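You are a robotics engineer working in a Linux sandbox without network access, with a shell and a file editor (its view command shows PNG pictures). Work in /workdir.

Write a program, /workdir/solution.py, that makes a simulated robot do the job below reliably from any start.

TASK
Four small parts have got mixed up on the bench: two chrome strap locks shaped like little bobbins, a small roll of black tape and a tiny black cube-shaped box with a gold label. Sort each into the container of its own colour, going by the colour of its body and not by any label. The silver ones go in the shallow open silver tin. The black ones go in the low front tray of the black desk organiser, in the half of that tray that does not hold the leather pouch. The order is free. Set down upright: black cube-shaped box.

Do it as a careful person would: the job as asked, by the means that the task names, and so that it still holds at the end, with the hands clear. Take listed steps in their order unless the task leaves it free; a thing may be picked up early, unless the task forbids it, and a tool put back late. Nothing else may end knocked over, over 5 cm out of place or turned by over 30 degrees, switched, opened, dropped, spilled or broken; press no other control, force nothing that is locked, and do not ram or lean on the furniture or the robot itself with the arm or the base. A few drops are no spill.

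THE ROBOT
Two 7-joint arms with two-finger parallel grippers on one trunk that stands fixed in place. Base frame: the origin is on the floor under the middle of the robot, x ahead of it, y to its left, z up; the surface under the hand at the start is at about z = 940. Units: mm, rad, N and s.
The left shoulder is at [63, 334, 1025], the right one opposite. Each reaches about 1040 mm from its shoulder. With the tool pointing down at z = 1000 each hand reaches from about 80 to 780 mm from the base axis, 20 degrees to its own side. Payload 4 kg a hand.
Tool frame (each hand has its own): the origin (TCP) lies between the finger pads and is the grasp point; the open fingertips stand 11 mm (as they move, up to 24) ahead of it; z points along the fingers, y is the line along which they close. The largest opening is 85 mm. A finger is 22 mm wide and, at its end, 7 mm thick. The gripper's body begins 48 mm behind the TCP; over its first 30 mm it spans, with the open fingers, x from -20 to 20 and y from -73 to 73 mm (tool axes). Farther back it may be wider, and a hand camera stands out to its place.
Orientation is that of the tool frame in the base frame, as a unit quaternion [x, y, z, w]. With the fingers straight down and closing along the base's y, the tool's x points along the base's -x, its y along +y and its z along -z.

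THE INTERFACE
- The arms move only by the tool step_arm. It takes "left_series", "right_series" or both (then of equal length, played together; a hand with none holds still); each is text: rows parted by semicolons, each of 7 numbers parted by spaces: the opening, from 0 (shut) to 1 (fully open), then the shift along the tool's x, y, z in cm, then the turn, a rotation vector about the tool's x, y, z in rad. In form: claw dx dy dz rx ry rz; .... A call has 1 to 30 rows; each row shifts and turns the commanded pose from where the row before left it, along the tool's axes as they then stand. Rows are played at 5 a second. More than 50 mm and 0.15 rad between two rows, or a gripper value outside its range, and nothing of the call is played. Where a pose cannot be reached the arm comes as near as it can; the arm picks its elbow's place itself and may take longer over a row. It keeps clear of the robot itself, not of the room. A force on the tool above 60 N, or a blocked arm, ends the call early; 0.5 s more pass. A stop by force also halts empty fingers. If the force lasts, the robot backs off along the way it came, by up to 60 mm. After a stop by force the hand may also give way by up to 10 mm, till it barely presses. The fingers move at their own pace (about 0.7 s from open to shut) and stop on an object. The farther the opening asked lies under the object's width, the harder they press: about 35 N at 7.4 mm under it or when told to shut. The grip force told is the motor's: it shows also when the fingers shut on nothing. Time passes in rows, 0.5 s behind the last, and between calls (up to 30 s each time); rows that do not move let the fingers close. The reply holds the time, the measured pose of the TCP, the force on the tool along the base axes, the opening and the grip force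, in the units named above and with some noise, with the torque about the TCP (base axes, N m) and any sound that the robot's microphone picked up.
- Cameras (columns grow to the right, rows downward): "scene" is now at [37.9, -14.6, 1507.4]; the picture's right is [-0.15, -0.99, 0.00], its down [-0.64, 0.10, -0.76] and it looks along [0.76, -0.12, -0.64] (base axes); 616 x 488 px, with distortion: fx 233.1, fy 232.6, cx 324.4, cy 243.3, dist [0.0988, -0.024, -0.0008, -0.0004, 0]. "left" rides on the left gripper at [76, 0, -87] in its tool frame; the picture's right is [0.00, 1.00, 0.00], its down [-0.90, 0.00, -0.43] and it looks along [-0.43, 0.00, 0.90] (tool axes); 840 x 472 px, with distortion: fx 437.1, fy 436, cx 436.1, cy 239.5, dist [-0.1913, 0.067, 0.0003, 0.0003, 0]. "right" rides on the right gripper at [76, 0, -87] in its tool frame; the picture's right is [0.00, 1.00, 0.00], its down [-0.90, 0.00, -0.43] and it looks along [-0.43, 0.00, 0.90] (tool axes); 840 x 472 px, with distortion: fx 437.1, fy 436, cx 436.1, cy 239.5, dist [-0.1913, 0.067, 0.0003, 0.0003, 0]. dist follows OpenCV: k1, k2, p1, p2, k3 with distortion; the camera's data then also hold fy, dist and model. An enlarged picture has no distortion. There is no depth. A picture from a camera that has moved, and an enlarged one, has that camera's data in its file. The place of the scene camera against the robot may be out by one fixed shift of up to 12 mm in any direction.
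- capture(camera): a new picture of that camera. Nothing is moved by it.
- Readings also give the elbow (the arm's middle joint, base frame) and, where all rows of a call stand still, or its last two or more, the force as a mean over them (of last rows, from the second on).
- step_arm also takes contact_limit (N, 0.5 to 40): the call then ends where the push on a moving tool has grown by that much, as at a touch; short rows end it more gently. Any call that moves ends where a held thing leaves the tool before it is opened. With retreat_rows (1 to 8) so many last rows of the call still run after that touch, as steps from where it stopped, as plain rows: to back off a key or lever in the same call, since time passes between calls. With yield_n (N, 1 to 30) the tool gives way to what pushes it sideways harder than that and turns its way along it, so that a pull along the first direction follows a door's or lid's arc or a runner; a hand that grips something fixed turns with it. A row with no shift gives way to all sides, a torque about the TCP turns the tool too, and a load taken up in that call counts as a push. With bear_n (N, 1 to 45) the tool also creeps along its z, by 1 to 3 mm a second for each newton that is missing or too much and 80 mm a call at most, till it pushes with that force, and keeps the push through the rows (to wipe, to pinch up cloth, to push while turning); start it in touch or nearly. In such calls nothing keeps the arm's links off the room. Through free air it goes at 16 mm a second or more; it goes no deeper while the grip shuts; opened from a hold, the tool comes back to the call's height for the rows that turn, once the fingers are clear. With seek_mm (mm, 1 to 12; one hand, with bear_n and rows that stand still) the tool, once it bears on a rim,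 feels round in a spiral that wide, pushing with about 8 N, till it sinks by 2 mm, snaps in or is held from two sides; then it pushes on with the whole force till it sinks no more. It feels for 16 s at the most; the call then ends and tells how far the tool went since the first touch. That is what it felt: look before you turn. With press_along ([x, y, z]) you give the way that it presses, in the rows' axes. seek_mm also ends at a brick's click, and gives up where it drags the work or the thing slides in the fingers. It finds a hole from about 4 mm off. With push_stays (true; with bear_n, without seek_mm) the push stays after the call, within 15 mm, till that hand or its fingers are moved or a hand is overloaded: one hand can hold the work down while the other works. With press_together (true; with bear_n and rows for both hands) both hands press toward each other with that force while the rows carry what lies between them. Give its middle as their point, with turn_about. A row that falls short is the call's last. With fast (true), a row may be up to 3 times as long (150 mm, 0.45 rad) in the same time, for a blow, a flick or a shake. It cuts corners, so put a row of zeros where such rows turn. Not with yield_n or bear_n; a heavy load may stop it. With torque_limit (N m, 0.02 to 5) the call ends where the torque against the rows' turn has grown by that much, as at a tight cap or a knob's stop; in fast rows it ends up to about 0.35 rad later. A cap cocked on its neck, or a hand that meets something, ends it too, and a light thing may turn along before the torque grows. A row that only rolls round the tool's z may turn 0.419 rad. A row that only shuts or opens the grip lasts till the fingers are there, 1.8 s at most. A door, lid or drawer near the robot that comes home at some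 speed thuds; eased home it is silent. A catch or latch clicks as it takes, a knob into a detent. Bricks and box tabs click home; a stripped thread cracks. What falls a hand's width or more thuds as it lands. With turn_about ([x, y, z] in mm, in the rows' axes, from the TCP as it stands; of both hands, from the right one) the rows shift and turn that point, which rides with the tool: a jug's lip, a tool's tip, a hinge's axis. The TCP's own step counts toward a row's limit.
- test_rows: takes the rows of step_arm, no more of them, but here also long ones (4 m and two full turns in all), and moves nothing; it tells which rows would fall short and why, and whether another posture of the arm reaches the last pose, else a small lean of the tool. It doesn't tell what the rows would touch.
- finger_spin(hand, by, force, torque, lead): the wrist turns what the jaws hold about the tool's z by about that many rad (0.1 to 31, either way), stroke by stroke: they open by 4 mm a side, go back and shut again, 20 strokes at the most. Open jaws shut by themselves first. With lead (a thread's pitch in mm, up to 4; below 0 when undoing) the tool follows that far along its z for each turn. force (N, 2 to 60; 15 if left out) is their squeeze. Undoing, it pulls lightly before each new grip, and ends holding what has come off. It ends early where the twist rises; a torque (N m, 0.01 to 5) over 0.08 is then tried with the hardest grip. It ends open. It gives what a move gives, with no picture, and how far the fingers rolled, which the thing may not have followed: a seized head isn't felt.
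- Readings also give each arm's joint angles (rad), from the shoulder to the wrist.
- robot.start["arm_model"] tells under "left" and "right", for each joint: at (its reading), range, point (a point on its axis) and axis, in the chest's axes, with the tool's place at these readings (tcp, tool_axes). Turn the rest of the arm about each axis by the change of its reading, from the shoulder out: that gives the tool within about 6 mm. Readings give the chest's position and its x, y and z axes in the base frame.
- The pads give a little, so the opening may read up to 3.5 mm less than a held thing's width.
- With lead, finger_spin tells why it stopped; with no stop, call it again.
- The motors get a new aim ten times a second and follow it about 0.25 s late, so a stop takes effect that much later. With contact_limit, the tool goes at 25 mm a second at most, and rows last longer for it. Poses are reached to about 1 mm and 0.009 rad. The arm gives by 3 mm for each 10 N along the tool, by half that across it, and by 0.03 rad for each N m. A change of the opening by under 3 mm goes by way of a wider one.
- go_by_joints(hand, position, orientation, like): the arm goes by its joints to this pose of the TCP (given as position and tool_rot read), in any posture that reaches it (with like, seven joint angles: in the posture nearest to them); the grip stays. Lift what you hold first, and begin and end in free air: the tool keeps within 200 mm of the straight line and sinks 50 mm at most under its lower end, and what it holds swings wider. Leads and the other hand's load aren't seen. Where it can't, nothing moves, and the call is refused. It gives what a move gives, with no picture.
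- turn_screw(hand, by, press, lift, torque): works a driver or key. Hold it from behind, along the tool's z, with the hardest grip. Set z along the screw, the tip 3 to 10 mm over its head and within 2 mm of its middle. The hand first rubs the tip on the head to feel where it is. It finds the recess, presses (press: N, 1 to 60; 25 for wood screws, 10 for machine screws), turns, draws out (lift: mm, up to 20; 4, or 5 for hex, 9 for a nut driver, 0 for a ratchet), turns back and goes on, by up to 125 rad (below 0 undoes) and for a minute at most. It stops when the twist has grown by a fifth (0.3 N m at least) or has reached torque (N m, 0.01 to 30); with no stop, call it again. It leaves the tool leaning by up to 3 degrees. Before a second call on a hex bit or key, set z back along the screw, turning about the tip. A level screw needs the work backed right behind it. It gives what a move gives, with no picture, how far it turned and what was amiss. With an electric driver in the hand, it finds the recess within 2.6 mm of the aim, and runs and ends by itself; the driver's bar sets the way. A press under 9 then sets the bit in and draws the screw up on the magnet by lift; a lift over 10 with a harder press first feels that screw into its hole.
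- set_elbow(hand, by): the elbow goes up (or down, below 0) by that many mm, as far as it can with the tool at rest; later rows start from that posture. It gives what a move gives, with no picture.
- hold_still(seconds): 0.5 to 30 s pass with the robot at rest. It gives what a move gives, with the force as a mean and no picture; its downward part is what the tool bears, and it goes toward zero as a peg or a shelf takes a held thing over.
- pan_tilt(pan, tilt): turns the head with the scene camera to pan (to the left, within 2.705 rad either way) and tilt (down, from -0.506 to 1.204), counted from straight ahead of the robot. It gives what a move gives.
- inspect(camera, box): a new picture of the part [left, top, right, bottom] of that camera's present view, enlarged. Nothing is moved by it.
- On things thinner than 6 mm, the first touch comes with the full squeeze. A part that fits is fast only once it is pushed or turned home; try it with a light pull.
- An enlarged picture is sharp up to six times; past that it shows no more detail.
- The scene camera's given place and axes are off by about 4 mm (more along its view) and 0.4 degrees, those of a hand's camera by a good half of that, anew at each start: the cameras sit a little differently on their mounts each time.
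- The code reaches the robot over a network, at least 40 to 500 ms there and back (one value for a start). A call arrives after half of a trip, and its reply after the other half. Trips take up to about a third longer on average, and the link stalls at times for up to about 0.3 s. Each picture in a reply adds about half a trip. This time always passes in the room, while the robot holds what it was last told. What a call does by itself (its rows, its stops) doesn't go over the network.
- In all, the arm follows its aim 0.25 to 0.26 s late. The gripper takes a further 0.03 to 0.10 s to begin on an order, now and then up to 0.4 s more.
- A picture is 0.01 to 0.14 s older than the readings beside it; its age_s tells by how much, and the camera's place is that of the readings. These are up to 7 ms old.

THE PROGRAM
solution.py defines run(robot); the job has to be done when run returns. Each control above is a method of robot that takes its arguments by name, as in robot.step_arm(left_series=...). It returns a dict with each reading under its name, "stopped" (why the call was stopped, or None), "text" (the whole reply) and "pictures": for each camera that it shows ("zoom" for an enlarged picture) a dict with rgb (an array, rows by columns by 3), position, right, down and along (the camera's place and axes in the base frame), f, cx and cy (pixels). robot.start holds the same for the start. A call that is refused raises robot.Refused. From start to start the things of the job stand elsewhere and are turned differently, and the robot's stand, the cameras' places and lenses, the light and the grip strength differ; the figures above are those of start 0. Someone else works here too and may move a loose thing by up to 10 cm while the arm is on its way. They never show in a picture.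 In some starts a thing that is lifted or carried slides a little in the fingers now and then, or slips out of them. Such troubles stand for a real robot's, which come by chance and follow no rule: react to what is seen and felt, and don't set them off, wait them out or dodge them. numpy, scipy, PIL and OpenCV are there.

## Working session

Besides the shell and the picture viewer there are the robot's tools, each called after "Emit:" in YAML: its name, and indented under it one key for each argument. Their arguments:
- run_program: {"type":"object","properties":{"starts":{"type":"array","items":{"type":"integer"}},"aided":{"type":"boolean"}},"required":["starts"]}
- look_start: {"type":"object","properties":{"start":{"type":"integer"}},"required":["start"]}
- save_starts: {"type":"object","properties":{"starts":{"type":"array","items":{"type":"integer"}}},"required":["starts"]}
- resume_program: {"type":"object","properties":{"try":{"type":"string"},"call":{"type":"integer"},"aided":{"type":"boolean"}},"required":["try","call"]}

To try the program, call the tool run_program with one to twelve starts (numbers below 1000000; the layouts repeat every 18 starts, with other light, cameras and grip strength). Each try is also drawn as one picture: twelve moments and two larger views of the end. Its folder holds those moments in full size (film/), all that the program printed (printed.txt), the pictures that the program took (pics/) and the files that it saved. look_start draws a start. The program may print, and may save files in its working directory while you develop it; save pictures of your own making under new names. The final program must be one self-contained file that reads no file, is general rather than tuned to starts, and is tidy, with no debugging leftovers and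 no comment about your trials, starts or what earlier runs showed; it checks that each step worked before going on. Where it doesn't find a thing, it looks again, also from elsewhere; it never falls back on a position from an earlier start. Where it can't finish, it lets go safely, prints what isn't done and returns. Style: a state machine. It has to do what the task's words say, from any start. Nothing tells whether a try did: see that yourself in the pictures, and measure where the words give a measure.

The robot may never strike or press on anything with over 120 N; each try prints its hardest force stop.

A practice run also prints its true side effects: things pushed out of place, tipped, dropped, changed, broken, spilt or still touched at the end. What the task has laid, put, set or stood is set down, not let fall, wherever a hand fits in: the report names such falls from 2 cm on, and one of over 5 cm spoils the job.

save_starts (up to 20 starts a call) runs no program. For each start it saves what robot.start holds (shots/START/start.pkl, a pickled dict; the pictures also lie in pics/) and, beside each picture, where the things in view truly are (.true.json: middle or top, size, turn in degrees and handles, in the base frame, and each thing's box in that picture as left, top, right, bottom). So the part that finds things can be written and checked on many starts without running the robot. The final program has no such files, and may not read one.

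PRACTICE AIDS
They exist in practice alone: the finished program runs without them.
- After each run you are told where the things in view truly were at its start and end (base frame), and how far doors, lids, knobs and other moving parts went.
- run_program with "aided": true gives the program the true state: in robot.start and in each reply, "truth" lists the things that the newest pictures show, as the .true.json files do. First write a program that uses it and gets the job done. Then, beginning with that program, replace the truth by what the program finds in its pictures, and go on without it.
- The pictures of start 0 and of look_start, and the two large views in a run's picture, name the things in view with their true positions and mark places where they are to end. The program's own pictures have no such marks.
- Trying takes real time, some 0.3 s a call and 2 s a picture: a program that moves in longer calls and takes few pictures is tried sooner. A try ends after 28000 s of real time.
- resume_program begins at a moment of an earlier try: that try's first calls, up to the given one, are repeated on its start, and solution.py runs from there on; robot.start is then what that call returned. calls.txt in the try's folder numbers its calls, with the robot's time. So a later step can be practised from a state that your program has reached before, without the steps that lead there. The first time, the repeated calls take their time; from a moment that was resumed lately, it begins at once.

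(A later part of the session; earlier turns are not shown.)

View /tmp/a.png

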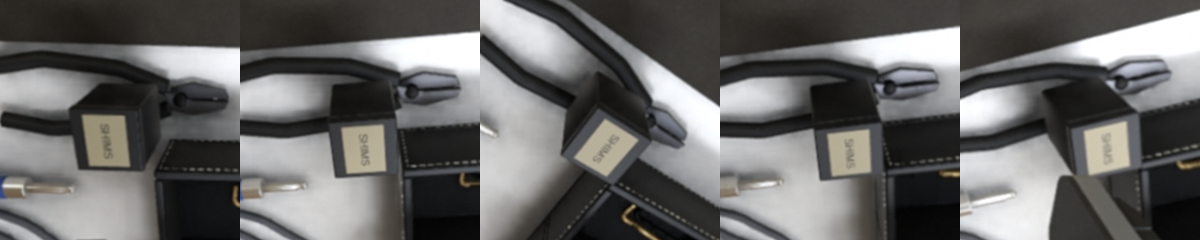

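```bash
cd /workdir; cat src/a_head.py src/b_see.py
```

```text
"""Sort the strap locks into the tin, and the tape and the box into the organiser's front tray.

Things are found by fitting their outlines to the hand cameras' pictures. A state machine
(class Job) takes one part at a time through approach, grasp, carry, set down and verify.
Lengths are in mm and angles in rad, in the robot's base frame.
"""
from collections import namedtuple
from enum import Enum, auto
from functools import partial
from itertools import islice, product

import cv2
import numpy as np
from scipy.spatial.transform import Rotation

BENCH = 940.0
UP = np.array([0.0, 0.0, 1.0])
rad = np.radians


# ---------------------------------------------------------------- geometry

def wrap(angle, period=2 * np.pi):
    return (angle + period / 2) % period - period / 2


def ramp(value, zero, one):
    """0 at `zero`, 1 at `one`, linear in between."""
    return np.clip((value - zero) / (one - zero), 0, 1)


def apart(a, b):
    """Distance between two points as seen from above."""
    return float(np.hypot(a[0] - b[0], a[1] - b[1]))


def turned(yaw):
    c, s = np.cos(yaw), np.sin(yaw)
    return np.array([[c, -s, 0], [s, c, 0], [0, 0, 1]])


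def block(xs, ys, zs):
    """All points with these coordinates."""
    return np.stack(np.meshgrid(xs, ys, zs, indexing='ij'), -1).reshape(-1, 3).astype(float)


def grid(half, step):
    """A level square of offsets round the origin."""
    line = np.arange(-half, half + step / 2, step)
    return block(line, line, [0])


def rings(radius, *heights):
    angles = np.arange(24) * np.pi / 12
    return np.vstack([np.c_[radius * np.cos(angles), radius * np.sin(angles), np.full(24, z)]
                      for z in heights])


def spaced(corners, count):
    """Evenly spaced points along a closed polygon."""
    corners = np.vstack([corners, corners[:1]])
    run = np.r_[0, np.cumsum(np.linalg.norm(np.diff(corners, axis=0), axis=1))]
    stops = np.arange(count) * run[-1] / count
    return np.column_stack([np.interp(stops, run, column) for column in corners.T])


def oblong(half_x, half_y, radius, height, count):
    """A level loop in the form of a rectangle with round corners."""
    corner = rings(radius, height)
    return spaced(corner + np.sign(corner.round(6)) * [half_x - radius, half_y - radius, 0], count)


def toppled(pieces, angle):
    """A model after falling over toward its x axis."""
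    middle = UP * np.vstack(pieces)[:, 2].max() / 2
    pieces = [Rotation.from_rotvec([0, angle, 0]).apply(piece - middle) for piece in pieces]
    return [piece - UP * np.vstack(pieces)[:, 2].min() for piece in pieces]


def tip_ahead(opening):
    """How far the fingertips stand ahead of the TCP; the fingers swing on parallel links."""
    return np.sqrt(57.15 ** 2 - (opening / 2 - 5.4) ** 2) - 32.4


class Pose(namedtuple('Pose', 'at yaw lean')):
    """A hand pose with the fingers closing along a level line.

    With yaw and lean 0 they point down and close along y; lean swings them toward the yaw.
    """

    @property
    def axes(self):
        c, s = np.cos(self.lean), np.sin(self.lean)
        return turned(self.yaw) @ np.array([[-c, 0, s], [0, 1, 0], [-s, 0, -c]])

    def moved(self, shift):
        return self._replace(at=self.at + shift)

    def raised(self, distance):
        return self.moved(UP * distance)

    def backed(self, distance):
        return self.moved(-self.axes[:, 2] * distance)


def through(poses, step):
    """The way from the first pose through the others, in small steps."""
    path = []
    for start, end in zip(poses, poses[1:]):
        count = np.ceil(max(1, np.linalg.norm(end.at - start.at) / step,
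                            np.hypot(end.yaw - start.yaw, end.lean - start.lean) / 0.13))
        path += [Pose(*(a + (b - a) * k for a, b in zip(start, end))) for k in np.arange(1, count + 1) / count]
    return path


def pose_at(x, y, z, yaw_degrees, lean_degrees):
    return Pose(np.array([x, y, z], float), rad(yaw_degrees), rad(lean_degrees))


# ---------------------------------------------------------------- seeing

class View:
    """A hand camera's picture, freed of distortion, and the layers that the scores read.

    clear:  1 where the picture shows the room, 0 outside it and on the hand or its load
    tone:   log brightness, 0 on the bare bench
    warmth: log of red over blue, 0 on the bare bench
    tint:   strength of any colour
    busy:   strength of fine detail
    """

    def __init__(self, picture, hand, opening, loaded):
        axes = np.array([picture['right'], picture['down'], picture['along']], float)
        self.eye, self.along, self.f = np.array(picture['position'], float), axes[2], picture['f']
        lens = np.array([[self.f, 0, picture['cx']], [0, picture['fy'], picture['cy']], [0, 0, 1]])
        rgb = np.asarray(picture['rgb'], np.float32)
        height, width = rgb.shape[:2]
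        wider = lens + [[0, 0, width // 10], [0, 0, height // 10], [0, 0, 0]]
        maps = cv2.initUndistortRectifyMap(lens, np.array(picture['dist'], float), None, wider,
                                           (width + width // 5, height + height // 5), cv2.CV_32FC1)
        self.matrix = wider @ np.c_[axes, -axes @ self.eye]
        self.clear = cv2.remap(np.ones((height, width), np.float32), *maps, cv2.INTER_NEAREST)
        self._hide_hand(hand, opening, loaded)

        rgb = self._blur(cv2.remap(rgb, *maps, cv2.INTER_LINEAR, borderMode=cv2.BORDER_REPLICATE), 0.8)
        logs = np.log(rgb / self._bench_colour(rgb) + 0.04).astype(np.float32)
        self.tone = logs.mean(2)
        self.warmth = logs[..., 0] - logs[..., 2]
        self.tint = np.ptp(self._blur(logs, 1.5), axis=2)
        self.busy = self._blur(abs(self.tone - self._blur(self.tone, 2)), 1.2)
        self._edges = {}

    @staticmethod
    def _blur(layer, sigma):
        return cv2.GaussianBlur(layer, (0, 0), sigma)

    def _hide_hand(self, hand, opening, loaded):
        gap = opening / 2
        pad = block((-12, 12), (gap - 1, gap + 13), (-14, tip_ahead(opening) + 1))
        links = np.vstack([block((-12, 12), (gap, gap + 20), [-2]),
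                           block((-17, 17), (gap - 1, gap + 35), [-22]),
                           block((-20, 20), (gap / 2, 64), [-48])])
        solids = [solid * [1, side, 1] for solid in (pad, links) for side in (1, -1)]
        if loaded:
            solids.append(block((-gap - 4, gap + 4), (-gap - 4, gap + 4), (0, 52)))
        for solid in solids:
            hull = cv2.convexHull(self.project(hand.at + solid @ hand.axes.T))
            cv2.fillConvexPoly(self.clear, hull.astype(np.int32), 0)

    def _bench_colour(self, rgb):
        """The bench is the light, colourless part of the picture."""
        pixels = rgb[self.clear > 0][::17]
        colour = np.ptp(pixels, axis=1) / (pixels.mean(1) + 1)
        grey = pixels[colour <= max(0.27, np.percentile(colour, 20))]
        return np.median(grey[grey.mean(1) >= 0.55 * np.percentile(grey.mean(1), 95)], axis=0) + 1

    def project(self, points):
        seen = points @ self.matrix[:, :3].T + self.matrix[:, 3]
        return (seen[..., :2] / np.maximum(seen[..., 2:], 1)).astype(np.float32)

    @staticmethod
    def read(layer, pixels):
        """A layer's values at a table of pixel places."""
        return cv2.remap(layer, pixels.astype(np.float32), None, cv2.INTER_LINEAR)

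    def slant(self, points):
        """Tangent of the angle between the line of sight and the vertical."""
        offset = points - self.eye
        return np.hypot(offset[..., 0], offset[..., 1]) / -offset[..., 2]

    def loop(self, points):
        """Pixel places and outward normals of a level loop."""
        return self._with_normals(self.project(points), (1, -1))

    def outline(self, points, count):
        """Pixel places and outward normals along the silhouette of a convex solid."""
        return self._with_normals(spaced(cv2.convexHull(self.project(points))[:, 0], count), (-1, 1))

    @staticmethod
    def _with_normals(pixels, handed):
        normals = (np.roll(pixels, 1, 0) - np.roll(pixels, -1, 0))[:, ::-1] * handed
        return pixels, normals / (np.hypot(*normals.T)[:, None] + 1e-6)

    def aligned(self, pixels, normals, blur, faint):
        """1 where a clear edge has these normals, 0 where there is none, -1 where one crosses."""
        blur = max(round(blur), 0.7)
        if blur not in self._edges:
            gx, gy = (cv2.Sobel(self.tone, -1, *order, scale=1 / 8) for order in ((1, 0), (0, 1)))
            self._edges[blur] = self._blur(np.dstack([gx * gx - gy * gy, 2 * gx * gy, gx * gx + gy * gy]), blur)
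        straight, diagonal, strength = np.moveaxis(self.read(self._edges[blur], pixels), -1, 0)
        x, y = normals.T
        return (straight * (x * x - y * y) + diagonal * 2 * x * y) / (strength + faint ** 2)

    def bare(self, pixels):
        """1 where the picture shows bare bench."""
        return (ramp(self.read(self.tone, pixels), -1.1, -0.7) * ramp(self.read(self.tint, pixels), 0.3, 0.15)
                * ramp(self.read(self.busy, pixels), 0.05, 0.02))


# A score tells, from 0 to 1, how well a model fits a view. It takes the model's pieces in the
# base frame, and tries them at many shifts (in pixels) at once. `px` is the size of a
# millimetre in pixels; `slack` is how many millimetres an edge may be off.

def saturate(value, half):
    value = np.maximum(value, 0)
    return value / (value + half)


def mean_seen(values, seen, least):
    """Mean over the points in view; it falls off when less than the share `least` is in view."""
    return (values * seen).sum(1) / np.maximum(seen.sum(1), least * seen.shape[1])


def all_round(values, seen, least, sectors=8):
    """Like mean_seen, but low unless all stretches of the outline agree."""
    values, seen = (a.reshape(len(a), sectors, -1).mean(2) for a in (values * seen, seen))
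    missing = np.sqrt(mean_seen((1 - values / (seen + 1e-3)) ** 2, seen, 0.01))
    return np.maximum(1 - missing, 0) * ramp(seen.mean(1), least - 0.25, least)


def surroundings(view, pieces, shifts, px):
    """The share of bare bench just outside a model's silhouette."""
    pixels, normals = view.outline(np.vstack(pieces), 24)
    near, far = (pixels + normals * (gap * px + 3) + shifts for gap in (2, 6))
    even = ramp(abs(view.read(view.tone, near) - view.read(view.tone, far)), 0.45, 0.2)
    grey = ramp(view.read(view.tint, near), 0.3, 0.15)
    return mean_seen(view.bare(far) * even * grey, view.read(view.clear, near) * view.read(view.clear, far), 0.4)


def edge_score(view, pieces, shifts, px, slack):
    """Edges along level loops, whatever lies behind them."""
    pixels, normals = map(np.vstack, zip(*map(view.loop, pieces)))
    pixels = pixels + shifts
    return all_round(view.aligned(pixels, normals, slack * px / 3, 0.02), view.read(view.clear, pixels), 0.8)


def dark_score(view, pieces, shifts, px, slack, count=48):
    """A black silhouette before something lighter."""
    pixels, normals = view.outline(pieces[0], count)
    inner, outer = (pixels + normals * gap * px + shifts for gap in (-slack, slack))
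    tone = view.read(view.tone, inner)
    black = ramp(tone, -0.45, -0.95) * ramp(view.read(view.tint, inner), 0.6, 0.35)
    contrast = saturate(view.read(view.tone, outer) - tone, 0.3)
    return mean_seen(black * contrast, view.read(view.clear, inner) * view.read(view.clear, outer), 0.75)


def box_score(view, pieces, shifts, px, slack):
    """A black box that shows gold where the lid faces the camera, and none on its base."""
    _, lid, base = pieces
    axis, sight = lid.mean(0) - base.mean(0), view.eye - lid.mean(0)
    facing = axis @ sight / np.linalg.norm(axis) / np.linalg.norm(sight)
    pixels = view.project(lid if facing > 0 else base) + shifts
    gold = ramp(view.read(view.warmth, pixels), 0.08, 0.16) * ramp(view.read(view.tone, pixels), -1.5, -1.1)
    wrong = mean_seen(abs(gold - (facing > 0)), view.read(view.clear, pixels), 0.5)
    return dark_score(view, pieces, shifts, px, slack) * (1 - 0.5 * wrong * ramp(abs(facing), 0.1, 0.3))


def label_score(view, pieces, shifts, px, slack):
    """The gold label on the box's black lid."""
    pixels, normals = view.loop(pieces[0])
    inner, outer = (pixels + normals * gap * px + shifts for gap in (-slack, slack))
    contrast = saturate(view.read(view.tone, inner) - view.read(view.tone, outer), 0.3)
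    return all_round(contrast * ramp(view.read(view.warmth, inner), 0, 0.12), view.read(view.clear, inner), 0.9)


def chrome_score(view, pieces, shifts, px, slack, joined=False):
    """Glinting edges all round each of two pieces; if they are joined, round their common silhouette."""
    outlines = [view.outline(piece, 24 if joined else 16) for piece in pieces]
    score = 1
    for (pixels, normals), (other, outward) in zip(outlines, outlines[::-1]):
        shown = ((pixels[:, None] - other) * outward).sum(2).max(1) > 0 if joined else 1
        pixels = pixels + shifts
        edges = view.aligned(pixels, normals, slack * px / 3, 0.02)
        glints = saturate(view.read(view.busy, pixels - normals * px) - 0.008, 0.015)
        seen = view.read(view.clear, pixels) * shown
        score = score * all_round(0.7 * edges + 0.3 * glints, seen, 0.9 * np.mean(shown), 4)
    return np.sqrt(score)


def lock_score(view, pieces, shifts, px, slack, joined=False):
    """A chrome thing that is neither black nor coloured, alone on the bench; a mere silhouette is fainter."""
    inset, gain = (3, 1.1) if joined else (1, 1)
    inner = np.vstack([p - n * px * inset for p, n in (view.outline(piece, 16) for piece in pieces)]) + shifts
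    tone, tint = np.sort(view.read(view.tone, inner)), np.sort(view.read(view.tint, inner))
    darkest, middle = tone[:, 3], tone[:, 16]
    silver = ramp(middle - darkest, 1.1, 0.7) * ramp(middle, -1.2, -0.8) * ramp(tint[:, -5], 0.7, 0.45)
    alone = ramp(surroundings(view, pieces, shifts, px), 0.2, 0.8)
    return gain * chrome_score(view, pieces, shifts, px, slack, joined) * silver * alone


def tin_score(view, pieces, shifts, px, slack):
    """A sharp grey rim round a smooth floor; the far wall is darker than the bench behind it."""
    pixels, normals = view.loop(pieces[0])
    far_side = ((pixels - view.project(pieces[1])) * normals).sum(1) > 0
    floor = (pixels + pixels.mean(0)) / 2 + shifts
    inner, outer = (pixels + normals * gap * px + shifts for gap in (-slack, slack))
    tone = view.read(view.tone, inner)
    step = view.read(view.tone, outer) - tone
    rim = (np.maximum(view.aligned(pixels + shifts, normals, slack * px / 3, 0.04), 0)
           * np.where(far_side, 0.6 + 0.4 * step / (abs(step) + 0.1), 0.8)
           * ramp(tone, -2.1, -1.7) * ramp(view.read(view.tint, inner), 0.6, 0.4))
    rim = all_round(rim, view.read(view.clear, inner) * view.read(view.clear, outer), 0.55)
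    tone = view.read(view.tone, floor)
    smooth = mean_seen(ramp(abs(tone - np.roll(tone, 1, 1)), 0.2, 0.08), view.read(view.clear, floor), 0.1)
    return rim * ramp(smooth, 0.3, 0.7) * (0.7 + 0.3 * surroundings(view, pieces, shifts, px))


class Grip(namedtuple('Grip', 'widths opening tip ahead leans every')):
    """How a part is taken: the range of widths it may read, the opening before the grasp, the
    fingertips' height above its foot and their place ahead of its middle, the leans that suit
    it (degrees), and the angle between two yaws at which the fingers fit it."""


class Shape(namedtuple('Shape', 'kind pieces score least step span turns grip lying', defaults=(None, False))):
    """A thing in one stance: its model, the score and the least of it that counts, the search
    step, and the span of yaws that is tried in so many turns."""

    @property
    def height(self):
        return max(piece[:, 2].max() for piece in self.pieces)

    @property
    def radius(self):
        return max(np.hypot(*piece.T[:2]).max() for piece in self.pieces)


LOCKS, TAPE, BOX, TIN, TRAY = 'strap lock', 'roll of tape', 'box', 'tin', 'organiser'

LOCK_GRIP = Grip((9, 26), 40, 9, 0, (0, 8, 16, 24, 32, 40), rad(15))
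TAPE_GRIP = Grip((45, 53), 76, 4, 3, (14, 17, 20), rad(15))
BOX_GRIP = Grip((28, 36), 58, 7, 3, (14, 18, 22, 26, 30), rad(90))

BOX_MODEL = [block((-15.6, 15.6), (-15.6, 15.6), (0, 43.5))] + [
    block((-6, 0, 6), (-6, 0, 6), [z]) for z in (43.5, 0)]
# A lying lock's origin is near its flange, where the fingers touch it.
LYING_LOCK_MODEL = [piece + [4, 0, 0] for piece in toppled(
    [rings(9, 0, 5.5), np.vstack([rings(5.7, 5.5, 21.5), rings(4.3, 23)])], rad(99))]

STANDING_LOCK = Shape(LOCKS, [rings(9, 0.5, 5.5), rings(5.4, 22.5, 23.3)], lock_score, 0.41, 2, 0, 1, LOCK_GRIP)
LYING_LOCK = Shape(LOCKS, LYING_LOCK_MODEL, partial(lock_score, joined=True), 0.47, 2, 2 * np.pi, 16,
                   LOCK_GRIP._replace(widths=(9, 27), tip=2, opening=46, every=rad(90)), True)
FLAT_TAPE = Shape(TAPE, [rings(25, 0, 18)], dark_score, 0.6, 4, 0, 1, TAPE_GRIP)
TAPE_FACE = Shape(TAPE, [rings(25, 18), rings(11, 18)], edge_score, 0.52, 3, 0, 1, TAPE_GRIP)
STANDING_BOX = Shape(BOX, BOX_MODEL, box_score, 0.55, 4, np.pi / 2, 4, BOX_GRIP)
BOX_LABEL = Shape(BOX, [oblong(13, 9, 1, 44, 24)], label_score, 0.58, 3, np.pi, 8, BOX_GRIP)
LYING_BOX = Shape(BOX, toppled(BOX_MODEL, rad(90)), box_score, 0.55, 4, 2 * np.pi, 16,
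                  BOX_GRIP._replace(ahead=0, leans=(0, 10, 20), every=np.pi), True)
OPEN_TIN = Shape(TIN, [oblong(41.5, 29, 10, z, 48) for z in (19, 0)], tin_score, 0.5, 4, np.pi, 14)
FRONT_TRAY = Shape(TRAY, [block((0, 64), (-156, 156), (0, 49))], partial(dark_score, count=120), 0.41, 4,
                   rad(24), 6)

ON_BENCH = {LOCKS: [STANDING_LOCK, LYING_LOCK], TAPE: [FLAT_TAPE, TAPE_FACE],
            BOX: [STANDING_BOX, BOX_LABEL, LYING_BOX]}
IN_CONTAINER = {LOCKS: [STANDING_LOCK._replace(score=chrome_score, least=0.46),
                        LYING_LOCK._replace(score=partial(chrome_score, joined=True), least=0.59)],
                TAPE: [TAPE_FACE], BOX: [BOX_LABEL]}


class Find(namedtuple('Find', 'score shape at yaw')):
    """A shape at a place; `at` is its foot."""

    def place(self, local):
        return self.at + np.asarray(local, float) @ turned(self.yaw).T

    def local(self, point):
        return (point - self.at) @ turned(self.yaw)

    @property
    def good(self):
        return self.score >= self.shape.least


def best_fit(view, shape, at, yaws, offsets, slack):
    middle = at + UP * np.vstack(shape.pieces)[:, 2].mean()
    shifts = (view.project(middle + offsets) - view.project(middle))[:, None]
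    px = view.f / max((middle - view.eye) @ view.along, 50)
    scores = np.array([shape.score(view, [at + piece @ turned(yaw).T for piece in shape.pieces], shifts, px, slack)
                       for yaw in yaws])
    turn, offset = np.unravel_index(scores.argmax(), scores.shape)
    return Find(float(scores[turn, offset]), shape, at + offsets[offset], yaws[turn])


def refine(view, find):
    """The best fit within a few millimetres and degrees of an earlier find."""
    shape = find.shape
    fan = np.linspace(-0.65, 0.65, 5) * shape.span / shape.turns if shape.span else np.zeros(1)
    for scale, slack in ((1, 2.5), (0.5, 1.8), (0.2, 1.6)):
        step = shape.step * scale / 2
        find = best_fit(view, shape, find.at, find.yaw + fan * scale, grid(3 * step, step), slack)
    return find


def distinct(finds, gap=18):
    """The finds, best first, without those that repeat a better one."""
    kept = []
    for find in sorted(finds, key=lambda find: -find.score):
        if all(apart(find.at, other.at) > gap for other in kept):
            kept.append(find)
    return kept


def rough_fit(view, shape, at, half):
    yaws = (np.arange(shape.turns) - shape.turns // 2) * shape.span / shape.turns
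    return best_fit(view, shape, at, yaws, grid(half, shape.step), 3)


def fit_near(view, shape, at, half=16):
    """The best fit of a shape, in any yaw, close to a given place."""
    return refine(view, rough_fit(view, shape, at, half))


def follow(view, find):
    """An earlier find in a new view. One view does not tell which way a lying thing points, so that is kept."""
    if find.shape.lying:
        return refine(view, best_fit(view, find.shape, find.at, [find.yaw], grid(12, find.shape.step), 3))
    return fit_near(view, find.shape, find.at)


def search(view, shape, centre, half):
    """The best fits of a shape in a wide square round `centre`."""
    cells = centre + grid(half - 20, 40)
    detail = cv2.dilate(view.busy * view.clear, np.ones((31, 31), np.uint8))
    detail = view.read(detail, view.project(cells[:, None] + grid(14, 14) + UP * 15)).max(1)
    rough = [rough_fit(view, shape, cell, 20) for cell in cells[(detail > 0.025) & (view.slant(cells) < 1.9)]]
    return distinct(refine(view, find) for find in sorted(rough, key=lambda find: -find.score)[:6])


def confirmed(views, find, count):
    """A find scored by its few best views, so that a likeness from one side does not count."""
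    body = find.place(np.vstack(find.shape.pieces))
    fits = [refine(view, find) for view in views
            if view.read(view.clear, view.project(body)[None]).mean() > 0.9 and view.slant(find.at) < 1.5]
    fits = sorted(fits, key=lambda fit: -fit.score)[:count]
    if not fits:
        return find._replace(score=0.8 * find.score)
    return fits[0]._replace(score=np.mean([max(fit.score, 0.55 * fits[0].score) for fit in fits]))


class BenchMap:
    """Where the bench has been seen bare, in square cells."""

    CELL = 4
    XS, YS = np.arange(100, 960, CELL), np.arange(-640, 340, CELL)

    def __init__(self):
        self.points = block(self.XS, self.YS, [BENCH]).reshape(len(self.XS), len(self.YS), 3)
        self.bare = np.zeros(self.points.shape[:2], bool)

    def add(self, view):
        pixels = view.project(self.points)
        self.bare |= (view.bare(pixels) * view.read(view.clear, pixels) > 0.6) & (view.slant(self.points) < 1.3)

    @property
    def front(self):
        """The x of the bench's front edge."""
        return np.percentile(self.XS[self.bare.argmax(0)[self.bare.any(0)]], 25)

    def cells(self, points):
        cells = ((points[..., :2] - self.points[0, 0, :2]) / self.CELL).round()
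        return np.clip(cells, 0, np.array(self.bare.shape) - 1).astype(np.int32)


class Room:
    """The space among the other things, once the part `taken` is gone.

    What has not been seen bare, and is none of the known `things`, is taken to be the higher the wider it is.
    """

    def __init__(self, bench, things, taken):
        gone = np.linalg.norm(bench.points[..., :2] - taken.at[:2], axis=2) < taken.shape.radius + 12
        bare = (bench.bare | gone | (bench.points[..., 0] < bench.front + 10)).astype(np.uint8)
        depths = cv2.distanceTransform(1 - bare, cv2.DIST_L2, 5) * bench.CELL
        self.tops = BENCH + np.minimum(1.3 * depths - 15, 120)
        for thing in things:
            outline = cv2.convexHull(bench.cells(thing.place(np.vstack(thing.shape.pieces)))[:, ::-1].copy())
            cv2.fillConvexPoly(bare, outline, 0)
            cv2.fillConvexPoly(self.tops, outline, BENCH + thing.shape.height + 3)
        self.gaps = cv2.distanceTransform(bare, cv2.DIST_L2, 5) * bench.CELL
        self.cells = bench.cells

    def gap(self, points):
        """How far points are from the nearest thing, as seen from above."""
        return self.gaps[tuple(self.cells(points).T)]

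    def admits(self, points):
        return (points[:, 2] > self.tops[tuple(self.cells(points).T)]).all()
```

```bash
cd /workdir; cat src/c_arm.py src/d_plan.py
```

```text
# ---------------------------------------------------------------- moving

class Setback(Exception):
    """A step did not go as planned."""


class Arm:
    """One arm, moved through lists of poses."""

    FULL_OPENING = 85.0
    TRAVEL_HEIGHT = BENCH + 185

    def __init__(self, robot, side, ready, parked):
        self.robot, self.side, self.ready, self.parked = robot, side, ready, parked
        self.sign = 1 if side == 'left' else -1
        model = robot.start['arm_model'][side]
        shoulder, elbow, wrist = np.array(model['point'])[[1, 3, 5]]
        self.shoulder = shoulder + robot.start['chest position']
        self.upper, self.fore, self.hand = np.linalg.norm(
            [elbow - shoulder, wrist - elbow, model['tcp'] - wrist], axis=1)
        self.opening = self.FULL_OPENING
        self.trail = []
        self._read(robot.start, 0.0)
        self._aim_here()

    def _read(self, reply, yaw_near):
        self.axes = Rotation.from_quat(reply[f'{self.side}_tool_rot']).as_matrix()
        yaw = yaw_near + wrap(np.arctan2(-self.axes[0, 1], self.axes[1, 1]) - yaw_near)
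        lean = np.arctan2(-self.axes[2, 0], -self.axes[2, 2])
        self.pose = Pose(np.array(reply[f'{self.side}_position'], float), yaw, lean)
        self.width = reply[f'{self.side}_gripper_width']
        self.holds = self.width > 5 and reply[f'{self.side}_gripper_force'] > 5

    def _aim_here(self):
        """Rows count from the commanded pose, which is kept here as a place and axes."""
        self.aim = self.pose.at, self.axes

    def _joints(self, pose):
        """The joint angles that reach a pose with the elbow up, and the wrist's place from the shoulder."""
        _, closing, fingers = pose.axes.T
        wrist = pose.at - self.hand * fingers - self.shoulder
        span, azimuth = np.linalg.norm(wrist), np.arctan2(wrist[1], wrist[0])
        rise = np.arccos(np.clip((self.upper ** 2 + span ** 2 - self.fore ** 2) / (2 * self.upper * span), -1, 1))
        pitch = np.arccos(wrist[2] / span) - rise
        upper = turned(azimuth) @ [np.sin(pitch), 0, np.cos(pitch)]
        fore = wrist - self.upper * upper
        fore /= np.linalg.norm(fore)
        hinge = np.cross(fore, fingers)
        twist = np.arctan2(np.cross(closing, hinge) @ fingers, closing @ hinge)
        twist = self.sign * (pose.yaw - azimuth + wrap(twist - pose.yaw + azimuth))
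        elbow, bend = np.arccos(np.clip([upper @ fore, fore @ fingers], -1, 1))
        return np.array([-self.sign * azimuth, pitch, 0, elbow, 0, bend, np.pi - twist]), wrist

    def reaches(self, *poses, swivel=False):
        """Whether the poses are within easy reach; with `swivel` the elbow may help the wrist to roll."""
        for pose in poses:
            joints, wrist = self._joints(pose)
            clear_of_body = np.hypot(*wrist[:2]) > 110 and np.hypot(*(wrist + self.shoulder)[:2]) > 150
            if not (clear_of_body and 275 < np.linalg.norm(wrist) < 727 and joints[5] < 2
                    and rad(-150) < joints[6] < rad(188 if swivel else 170)):
                return False
        return True

    def drawn_back(self, pose, height=TRAVEL_HEIGHT):
        """The pose drawn back along the fingers, then straight up, toward a height, as far as the arm reaches."""
        for further in (Pose.backed, Pose.raised):
            while pose.at[2] < height and self.reaches(further(pose, 10), swivel=True):
                pose = further(pose, 10)
        return pose

    def vantages(self, point):
        """Poses from which the camera sees a point of the bench, each from another side."""
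        azimuth = np.arctan2(*(point - self.shoulder)[1::-1])
        fans = [[Pose(point, azimuth + self.sign * rad(turn), rad(lean)).backed(170 / np.cos(rad(lean)))
                 for lean in (0, 10, 20, 30)] for turn in (15, 55, 95)]
        return [reached[0] for fan in fans for reached in [list(filter(self.reaches, fan))] if reached]

    def move(self, *poses, step=45, touch=None):
        """Go through the poses. With `touch` (N), stop at a touch and tell whether there was one."""
        path = through([self.pose._replace(at=self.aim[0]), *poses], step)
        limit = {'contact_limit': touch} if touch else {}
        for first in range(0, len(path), 30):
            part = path[first:first + 30]
            reply = self.robot.step_arm(**self._series(part), **limit)
            here = np.array(reply[f'{self.side}_position'])
            misses = np.linalg.norm([pose.at for pose in part] - here, axis=1)
            arrived = not reply['stopped'] and misses[-1] < 10
            last = len(part) - 1 if arrived else misses.argmin()
            self._read(reply, part[last].yaw)
            self.trail += [] if touch else part[:last + 1]
            if not arrived or abs(self.pose.yaw - part[-1].yaw) > 0.1:
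                self._aim_here()
                if touch and 'as was asked' in (reply['stopped'] or ''):
                    return True
                raise Setback(reply['stopped'] or f'the {self.side} arm fell short')
            self._aim_between(part[-1])
        return False

    def _aim_between(self, goal):
        """Trust the commanded pose more than the noisy reading, without drifting off it."""
        error = Rotation.from_matrix(goal.axes.T @ self.axes).as_rotvec()
        self.aim = goal.at + 0.2 * (self.pose.at - goal.at), goal.axes @ Rotation.from_rotvec(0.2 * error).as_matrix()

    def _series(self, poses):
        (at, axes), rows = self.aim, []
        for pose in poses:
            turn = Rotation.from_matrix(axes.T @ pose.axes).as_rotvec()
            rows.append([self.opening / self.FULL_OPENING, *(axes.T @ (pose.at - at) / 10), *turn])
            at, axes = pose.at, pose.axes
        return {f'{self.side}_series': '; '.join(' '.join(f'{value:.5f}' for value in row) for row in rows)}

    def travel(self, pose, opening=FULL_OPENING):
        """Take the empty hand up, over and down to a pose."""
        if self.is_parked and self.parked is not self.ready:
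            self.swing(self.ready)
        up, over = self.drawn_back(self.pose), self.drawn_back(pose)
        self.opening = opening
        if self.reaches(*through([up, over], 45), swivel=True):
            self.move(up, over, pose)
        else:
            self.move(up)
            self.swing(over)
            self.move(pose)

    def rise(self):
        """Draw the hand back from the bench; if that falls short, lift it straight up."""
        try:
            self.move(self.drawn_back(self.pose), step=30)
        except Setback:
            self.move(self.pose.raised(max(0, BENCH + 140 - self.pose.at[2])), step=30)

    def swing(self, pose):
        """Go to a pose high over the bench by the joints, which also sets the posture right."""
        like = np.clip(self._joints(pose)[0], -3.04, 3.04)
        try:
            reply = self.robot.go_by_joints(hand=self.side, position=pose.at.tolist(), like=like.tolist(),
                                            orientation=Rotation.from_matrix(pose.axes).as_quat().tolist())
        except self.robot.Refused:
            self.move(pose)
            return
        self._read(reply, pose.yaw)
        self._aim_here()
        if reply['stopped']:
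            raise Setback(reply['stopped'])

    @property
    def is_parked(self):
        return np.linalg.norm(self.pose.at - self.parked.at) < 20

    def park(self):
        if not self.is_parked:
            self.travel(self.ready)
        if not self.is_parked:
            self.swing(self.parked)

    def grip(self, opening):
        """Set the fingers, wait for them and read the hand."""
        self.opening = float(np.clip(opening, 0, self.FULL_OPENING))
        row = f'{self.opening / self.FULL_OPENING:.4f} 0 0 0 0 0 0'
        self._read(self.robot.step_arm(**{f'{self.side}_series': row}), self.pose.yaw)

    def look(self):
        picture = self.robot.capture(camera=self.side)['pictures'][self.side]
        return View(picture, self.pose, self.width, self.holds)


# ---------------------------------------------------------------- planning

HOVER, NEAR = 75, 30                        # the hand looks at a part from so far back
CARRY_HEIGHT = 58                           # of a part's foot above the bench
FLOOR = {TIN: 4, TRAY: 8, None: 0}          # of a goal above the bench; None is the bench itself
GATE = {TIN: 25, TRAY: 56, None: 20}        # the last stretch, which goes straight down
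TIN_WALLS = np.array([41.5, 29])
TRAY_SPOTS = {TAPE: (35, 47), BOX: (39, 103)}   # behind the tray's front, and from its middle
TRAY_LANE = (-26, -183)                     # where the bare strip along the tray's front begins
QUARTER_TURNS = ((-45, 45), (-55, 35), (45, -45), (35, -55))


def holding(find, yaw, lean):
    """The pose of a hand that holds a part."""
    grip = find.shape.grip
    tips = find.at + turned(yaw) @ [grip.ahead, 0, grip.tip + 11 * abs(np.sin(lean))]
    return Pose(tips, yaw, lean).backed(tip_ahead(np.mean(grip.widths)))


def fitting_yaws(find):
    every = find.shape.grip.every
    count = rad(300) // every
    return wrap(find.yaw, every) + every * np.arange(-count, count + 1)


def hand_points(pose, opening):
    """Points on the fingertips, and points on the rest of the hand, the camera and its line of sight."""
    gap = opening / 2
    tips = block((-11, 11), (-gap - 6, -gap, gap, gap + 6), [tip_ahead(opening)])
    rest = np.vstack([block([0], (-gap - 30, gap + 30), [-22]), block((-20, 20), (-70, 70), [-60]),
                      block([85], (-45, 0, 45), [-75]), [[15, 0, -5], [28, 0, -25]]])
    return [pose.at + points @ pose.axes.T for points in (tips, rest)]


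def clutter(points, room):
    """How near points come to other things; the lower ones count more."""
    return (ramp(points[:, 2], BENCH + 110, BENCH + 30) ** 3 * ramp(room.gap(points), 10, 0)).sum()


class Part:
    """One of the things to sort, and where it was last seen."""

    def __init__(self, kind, goal):
        self.kind, self.goal = kind, goal
        self.find = None
        self.done = False
        self.tries = 0


class Transfer(namedtuple('Transfer', 'arm goal source grasp target release')):
    """An arm takes a part from `source` to `target`, which is in the goal or on the bench."""

    def aimed_at(self, find):
        turn = wrap(find.yaw - self.source.yaw, find.shape.grip.every)
        return self._replace(source=find, grasp=holding(find, self.grasp.yaw + turn, self.grasp.lean))

    def gripped_at(self, at):
        """The release moves ahead by as much as the hand has stood ahead of its aim at the grasp."""
        ahead = (at - self.grasp.at) @ turned(self.grasp.yaw) * [1, 0, 0]
        return self._replace(release=self.release.moved(turned(self.release.yaw) @ ahead))

    @property
    def lifted(self):
        return self.grasp.backed(CARRY_HEIGHT / np.cos(self.grasp.lean))

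    @property
    def gate(self):
        return self.release.raised(GATE[self.goal])


class Scene:
    """What is known of the bench, and the plans that follow from it."""

    def __init__(self, left, right):
        self.arms = {TIN: (right, left), TRAY: (left, right)}
        self.parts = [Part(LOCKS, TIN), Part(LOCKS, TIN), Part(TAPE, TRAY), Part(BOX, TRAY)]
        self.map = BenchMap()
        self.tin = self.tray = self.free_side = None
        self.failed_grasps, self.blocked_spots = [], []

    @property
    def complete(self):
        return bool(self.tin) and all(part.find for part in self.parts)

    def others(self, part):
        return [other.find for other in self.parts if other.find and other is not part]

    def room(self, part):
        tin = [self.tin] if self.tin and not self.in_tin(part.find.at, -10) else []
        return Room(self.map, tin + self.others(part), part.find)

    def failed_near(self, point):
        return [(arm, pose) for arm, pose in self.failed_grasps if apart(pose.at, point) < 30]

    def in_tin(self, point, margin):
        return bool(self.tin) and (abs(self.tin.local(point)[:2]) < TIN_WALLS + margin).all()

    def in_organiser(self, point):
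        return bool(self.tray) and (abs(self.tray.local(point)[:2] - [100, 0]) < [100, 160]).all()

    def is_loose(self, find, part):
        """Whether a find is outside the part's container, and is none of the other parts."""
        return (not self.in_organiser(find.at) and not (part.goal == TIN and self.in_tin(find.at, 5))
                and all(apart(find.at, other.at) > other.shape.radius + 6 for other in self.others(part)))

    def take_stock(self, views, centre, half):
        """Find the tin and the parts that have not been seen yet."""
        def candidates(shape):
            finds = distinct(find for view in views for find in search(view, shape, centre, half))
            return [find for find in distinct(confirmed(views, find, 2) for find in finds[:10]) if find.good]

        self.tin = self.tin or next(iter(candidates(OPEN_TIN)), None)
        missing = [part for part in self.parts if not part.find]
        finds = {kind: candidates(ON_BENCH[kind][0]) for kind in {part.kind for part in missing}}
        for part in reversed(missing):
            part.find = next((find for find in finds[part.kind] if self.is_loose(find, part)), None)

    def likely(self, part, finds):
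        """The finds that may be a lost part; it takes more at a place that was not seen bare before."""
        room, front = self.room(part), self.map.front
        doubts = (0.11 * max(ramp(room.gap(find.at), 18, 10), find.at[0] < front) for find in finds)
        return distinct(find for find, doubt in zip(finds, doubts)
                        if self.is_loose(find, part) and find.score - doubt >= find.shape.least)

    def move_tin(self, tin):
        """Take the tin, and what lies in it, to be at a new place."""
        tin = tin._replace(yaw=self.tin.yaw + wrap(tin.yaw - self.tin.yaw, np.pi))
        for part in self.parts:
            if part.find and self.in_tin(part.find.at, 0):
                part.find = part.find._replace(at=tin.place(self.tin.local(part.find.at)))
        self.tin = tin

    def container_middle(self, part):
        return self.tin.at if part.goal == TIN else self.tray.place([33, 80 * self.free_side, 0])

    def tick_off(self, part, view):
        """Mark a part as done if a view shows it in its container, beside those that came before."""
        shapes = IN_CONTAINER[part.kind]
        if part.goal == TIN:
            places = self.tin.place(block((-24, -8, 8, 24), (-10, 10), [FLOOR[TIN]]))
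            finds = [fit_near(view, shape, place, 8) for shape in shapes for place in places]
            finds = [find for find in finds if self.in_tin(find.at, -7)]
        else:
            places = self.tray.place(block([33], self.free_side * np.array([40, 66, 92, 118]), [FLOOR[TRAY]]))
            finds = [fit_near(view, shape, place) for shape in shapes for place in places]
        finds = distinct([find for find in finds if find.good], 16)
        expected = [other for other in self.parts if other.kind == part.kind and (other.done or other is part)]
        if len(finds) >= len(expected):
            for other, find in zip(expected, finds):
                other.find, other.done = find, True
        return part.done

    def plan(self, part):
        """The next transfer for a part: into its container, or else to a better place on the bench."""
        room = self.room(part)
        direct = self._onward(part, part.find, room)
        if direct:
            return direct
        find = part.find
        leans = [(lean, lean) for lean in find.shape.grip.leans]
        relays = self._transfers(part, find, None, self._free_spots(find, find.shape, room), leans, room)
        return next((relay for relay in islice(relays, 30) if self._onward(part, relay.target, room)), None)

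    def replan(self, part, transfer):
        """A transfer that is under way, with a new release in the tin; the held lock may tilt a little."""
        room, arm = self.room(part), transfer.arm
        options = [(cost + 5 * abs(pose.lean - transfer.grasp.lean) + 0.1 * abs(pose.yaw - arm.pose.yaw), pose, target)
                   for lean in LOCK_GRIP.leans if abs(lean - np.degrees(transfer.grasp.lean)) < 25
                   for cost, pose, target in self._releases(arm, TIN, self._spots(part, transfer.source), lean, room)]
        if not options:
            raise Setback('the tin is out of reach')
        _, release, target = min(options, key=lambda option: option[0])
        return transfer._replace(release=release, target=target)

    def _onward(self, part, find, room):
        """The best transfer that stands a lying box up, or that takes any other part to its container."""
        if find.shape is LYING_BOX:
            options = self._transfers(part, find, None, self._free_spots(find, STANDING_BOX, room), QUARTER_TURNS, room)
        else:
            leans = [(lean, lean) for lean in find.shape.grip.leans]
            options = self._transfers(part, find, part.goal, self._spots(part, find), leans, room)
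        return next(options, None)

    def _spots(self, part, find):
        if part.goal == TIN:
            return [find._replace(at=self.tin.place([x, 0, FLOOR[TIN]])) for x in (-17, 17)]
        x, y = TRAY_SPOTS[part.kind]
        return [find._replace(at=self.tray.place([x, y * self.free_side, FLOOR[TRAY]]))]

    @staticmethod
    def _free_spots(find, shape, room):
        """Roomy places in the middle of the bench, which both arms reach."""
        places = block(np.arange(300, 600, 15), np.arange(-320, -30, 15), [BENCH])
        spots = [Find(min(free, 90) - 0.1 * apart(place, find.at), shape, place, 0.0)
                 for place, free in zip(places, room.gap(places)) if free > 40]
        return distinct(spots, 70)[:4]

    def _grasps(self, arm, find, lean, room):
        for yaw in fitting_yaws(find):
            pose = holding(find, yaw, rad(lean))
            points = np.vstack(hand_points(pose, find.shape.grip.opening))
            if room.admits(points) and arm.reaches(pose, pose.backed(HOVER)):
                failures = sum(other is arm and abs(yaw - failed.yaw) < 0.5
                               for other, failed in self.failed_near(pose.at))
                yield clutter(points, room) + 0.05 * abs(yaw) + failures, pose

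    def _releases(self, arm, goal, spots, lean, room):
        yaws = [self.tray.yaw] if goal == TRAY else rad(np.arange(-270, 271, 15))
        for spot, yaw in product(spots, yaws):
            pose = holding(spot, yaw, rad(lean))
            gate = pose.raised(GATE[goal])
            tips, rest = hand_points(pose, spot.shape.grip.widths[1])
            if goal == TRAY and arm.reaches(pose, gate, swivel=True):
                yield 0, pose, spot
            elif room.admits(rest) and arm.reaches(pose, gate, gate.backed(60)):
                pinch = self._pinch(spot, yaw) if goal == TIN else 0
                yield pinch + 0.3 * clutter(np.vstack([tips, rest]), room), pose, spot

    def _pinch(self, spot, yaw):
        """How tight it gets for the fingers and the lock, between the tin's walls and the other lock."""
        points = spot._replace(yaw=yaw).place(block((-11, 0, 11), (-19, 0, 19), [0]))
        taken = [part.find for part in self.parts if part.find and self.in_tin(part.find.at, 0)] + self.blocked_spots
        gaps = [(TIN_WALLS - abs(self.tin.local(points)[:, :2])).min()]
        gaps += [apart(point, find.at) - find.shape.radius for find in taken for point in points]
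        return ramp(min(gaps), 10, -20) * 3

    def _transfers(self, part, find, goal, spots, leans, room):
        """The transfers that are within reach, best first."""
        options = []
        for (arm_rank, arm), (lean, last_lean) in product(enumerate(self.arms[part.goal]), leans):
            if goal == TRAY and arm_rank:
                continue
            releases = list(self._releases(arm, goal, spots, last_lean, room))
            for cost, grasp in self._grasps(arm, find, lean, room) if releases else ():
                if lean != last_lean and grasp.axes[:, 2] @ turned(find.yaw)[:, 0] > 0:
                    continue
                for more, release, spot in releases:
                    turn = release.yaw - grasp.yaw
                    options.append((cost + more + 0.1 * abs(turn) + (last_lean / 40) ** 2 + 2 * arm_rank,
                                    Transfer(arm, goal, find, grasp, spot._replace(yaw=find.yaw + turn), release)))
        options.sort(key=lambda option: option[0])
        return (transfer for _, transfer in options[:60] if self.route(transfer, transfer.lifted, room))

    def route(self, transfer, start, room):
        """The way of a held part to above its target, as much as may be over bare bench; or None."""
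        gate = transfer.gate
        if transfer.goal == TRAY:
            x, first = TRAY_LANE
            ending = [gate.moved(self.tray.place([x, y, FLOOR[TRAY]]) - transfer.target.at)
                      for y in (first, self.tray.local(transfer.target.at)[1])]
        else:
            rise = CARRY_HEIGHT - FLOOR[transfer.goal] - GATE[transfer.goal]
            ending = [gate.backed(rise / np.cos(gate.lean))]
        middle = Pose(*((a + b) / 2 for a, b in zip(start, ending[0])))

        def cost(via):
            legs = (np.linspace(via.at, end.at, 12) for end in (start, ending[0]))
            return sum(apart(leg[0], leg[-1]) * (1 + 2 * ramp(room.gap(leg), 35, 0).mean()) for leg in legs)

        for via in sorted((middle.moved(offset) for offset in grid(120, 40)), key=cost)[:12]:
            if transfer.arm.reaches(*through([start, via, *ending], 60), swivel=True):
                return [via, *ending]
        return None
```

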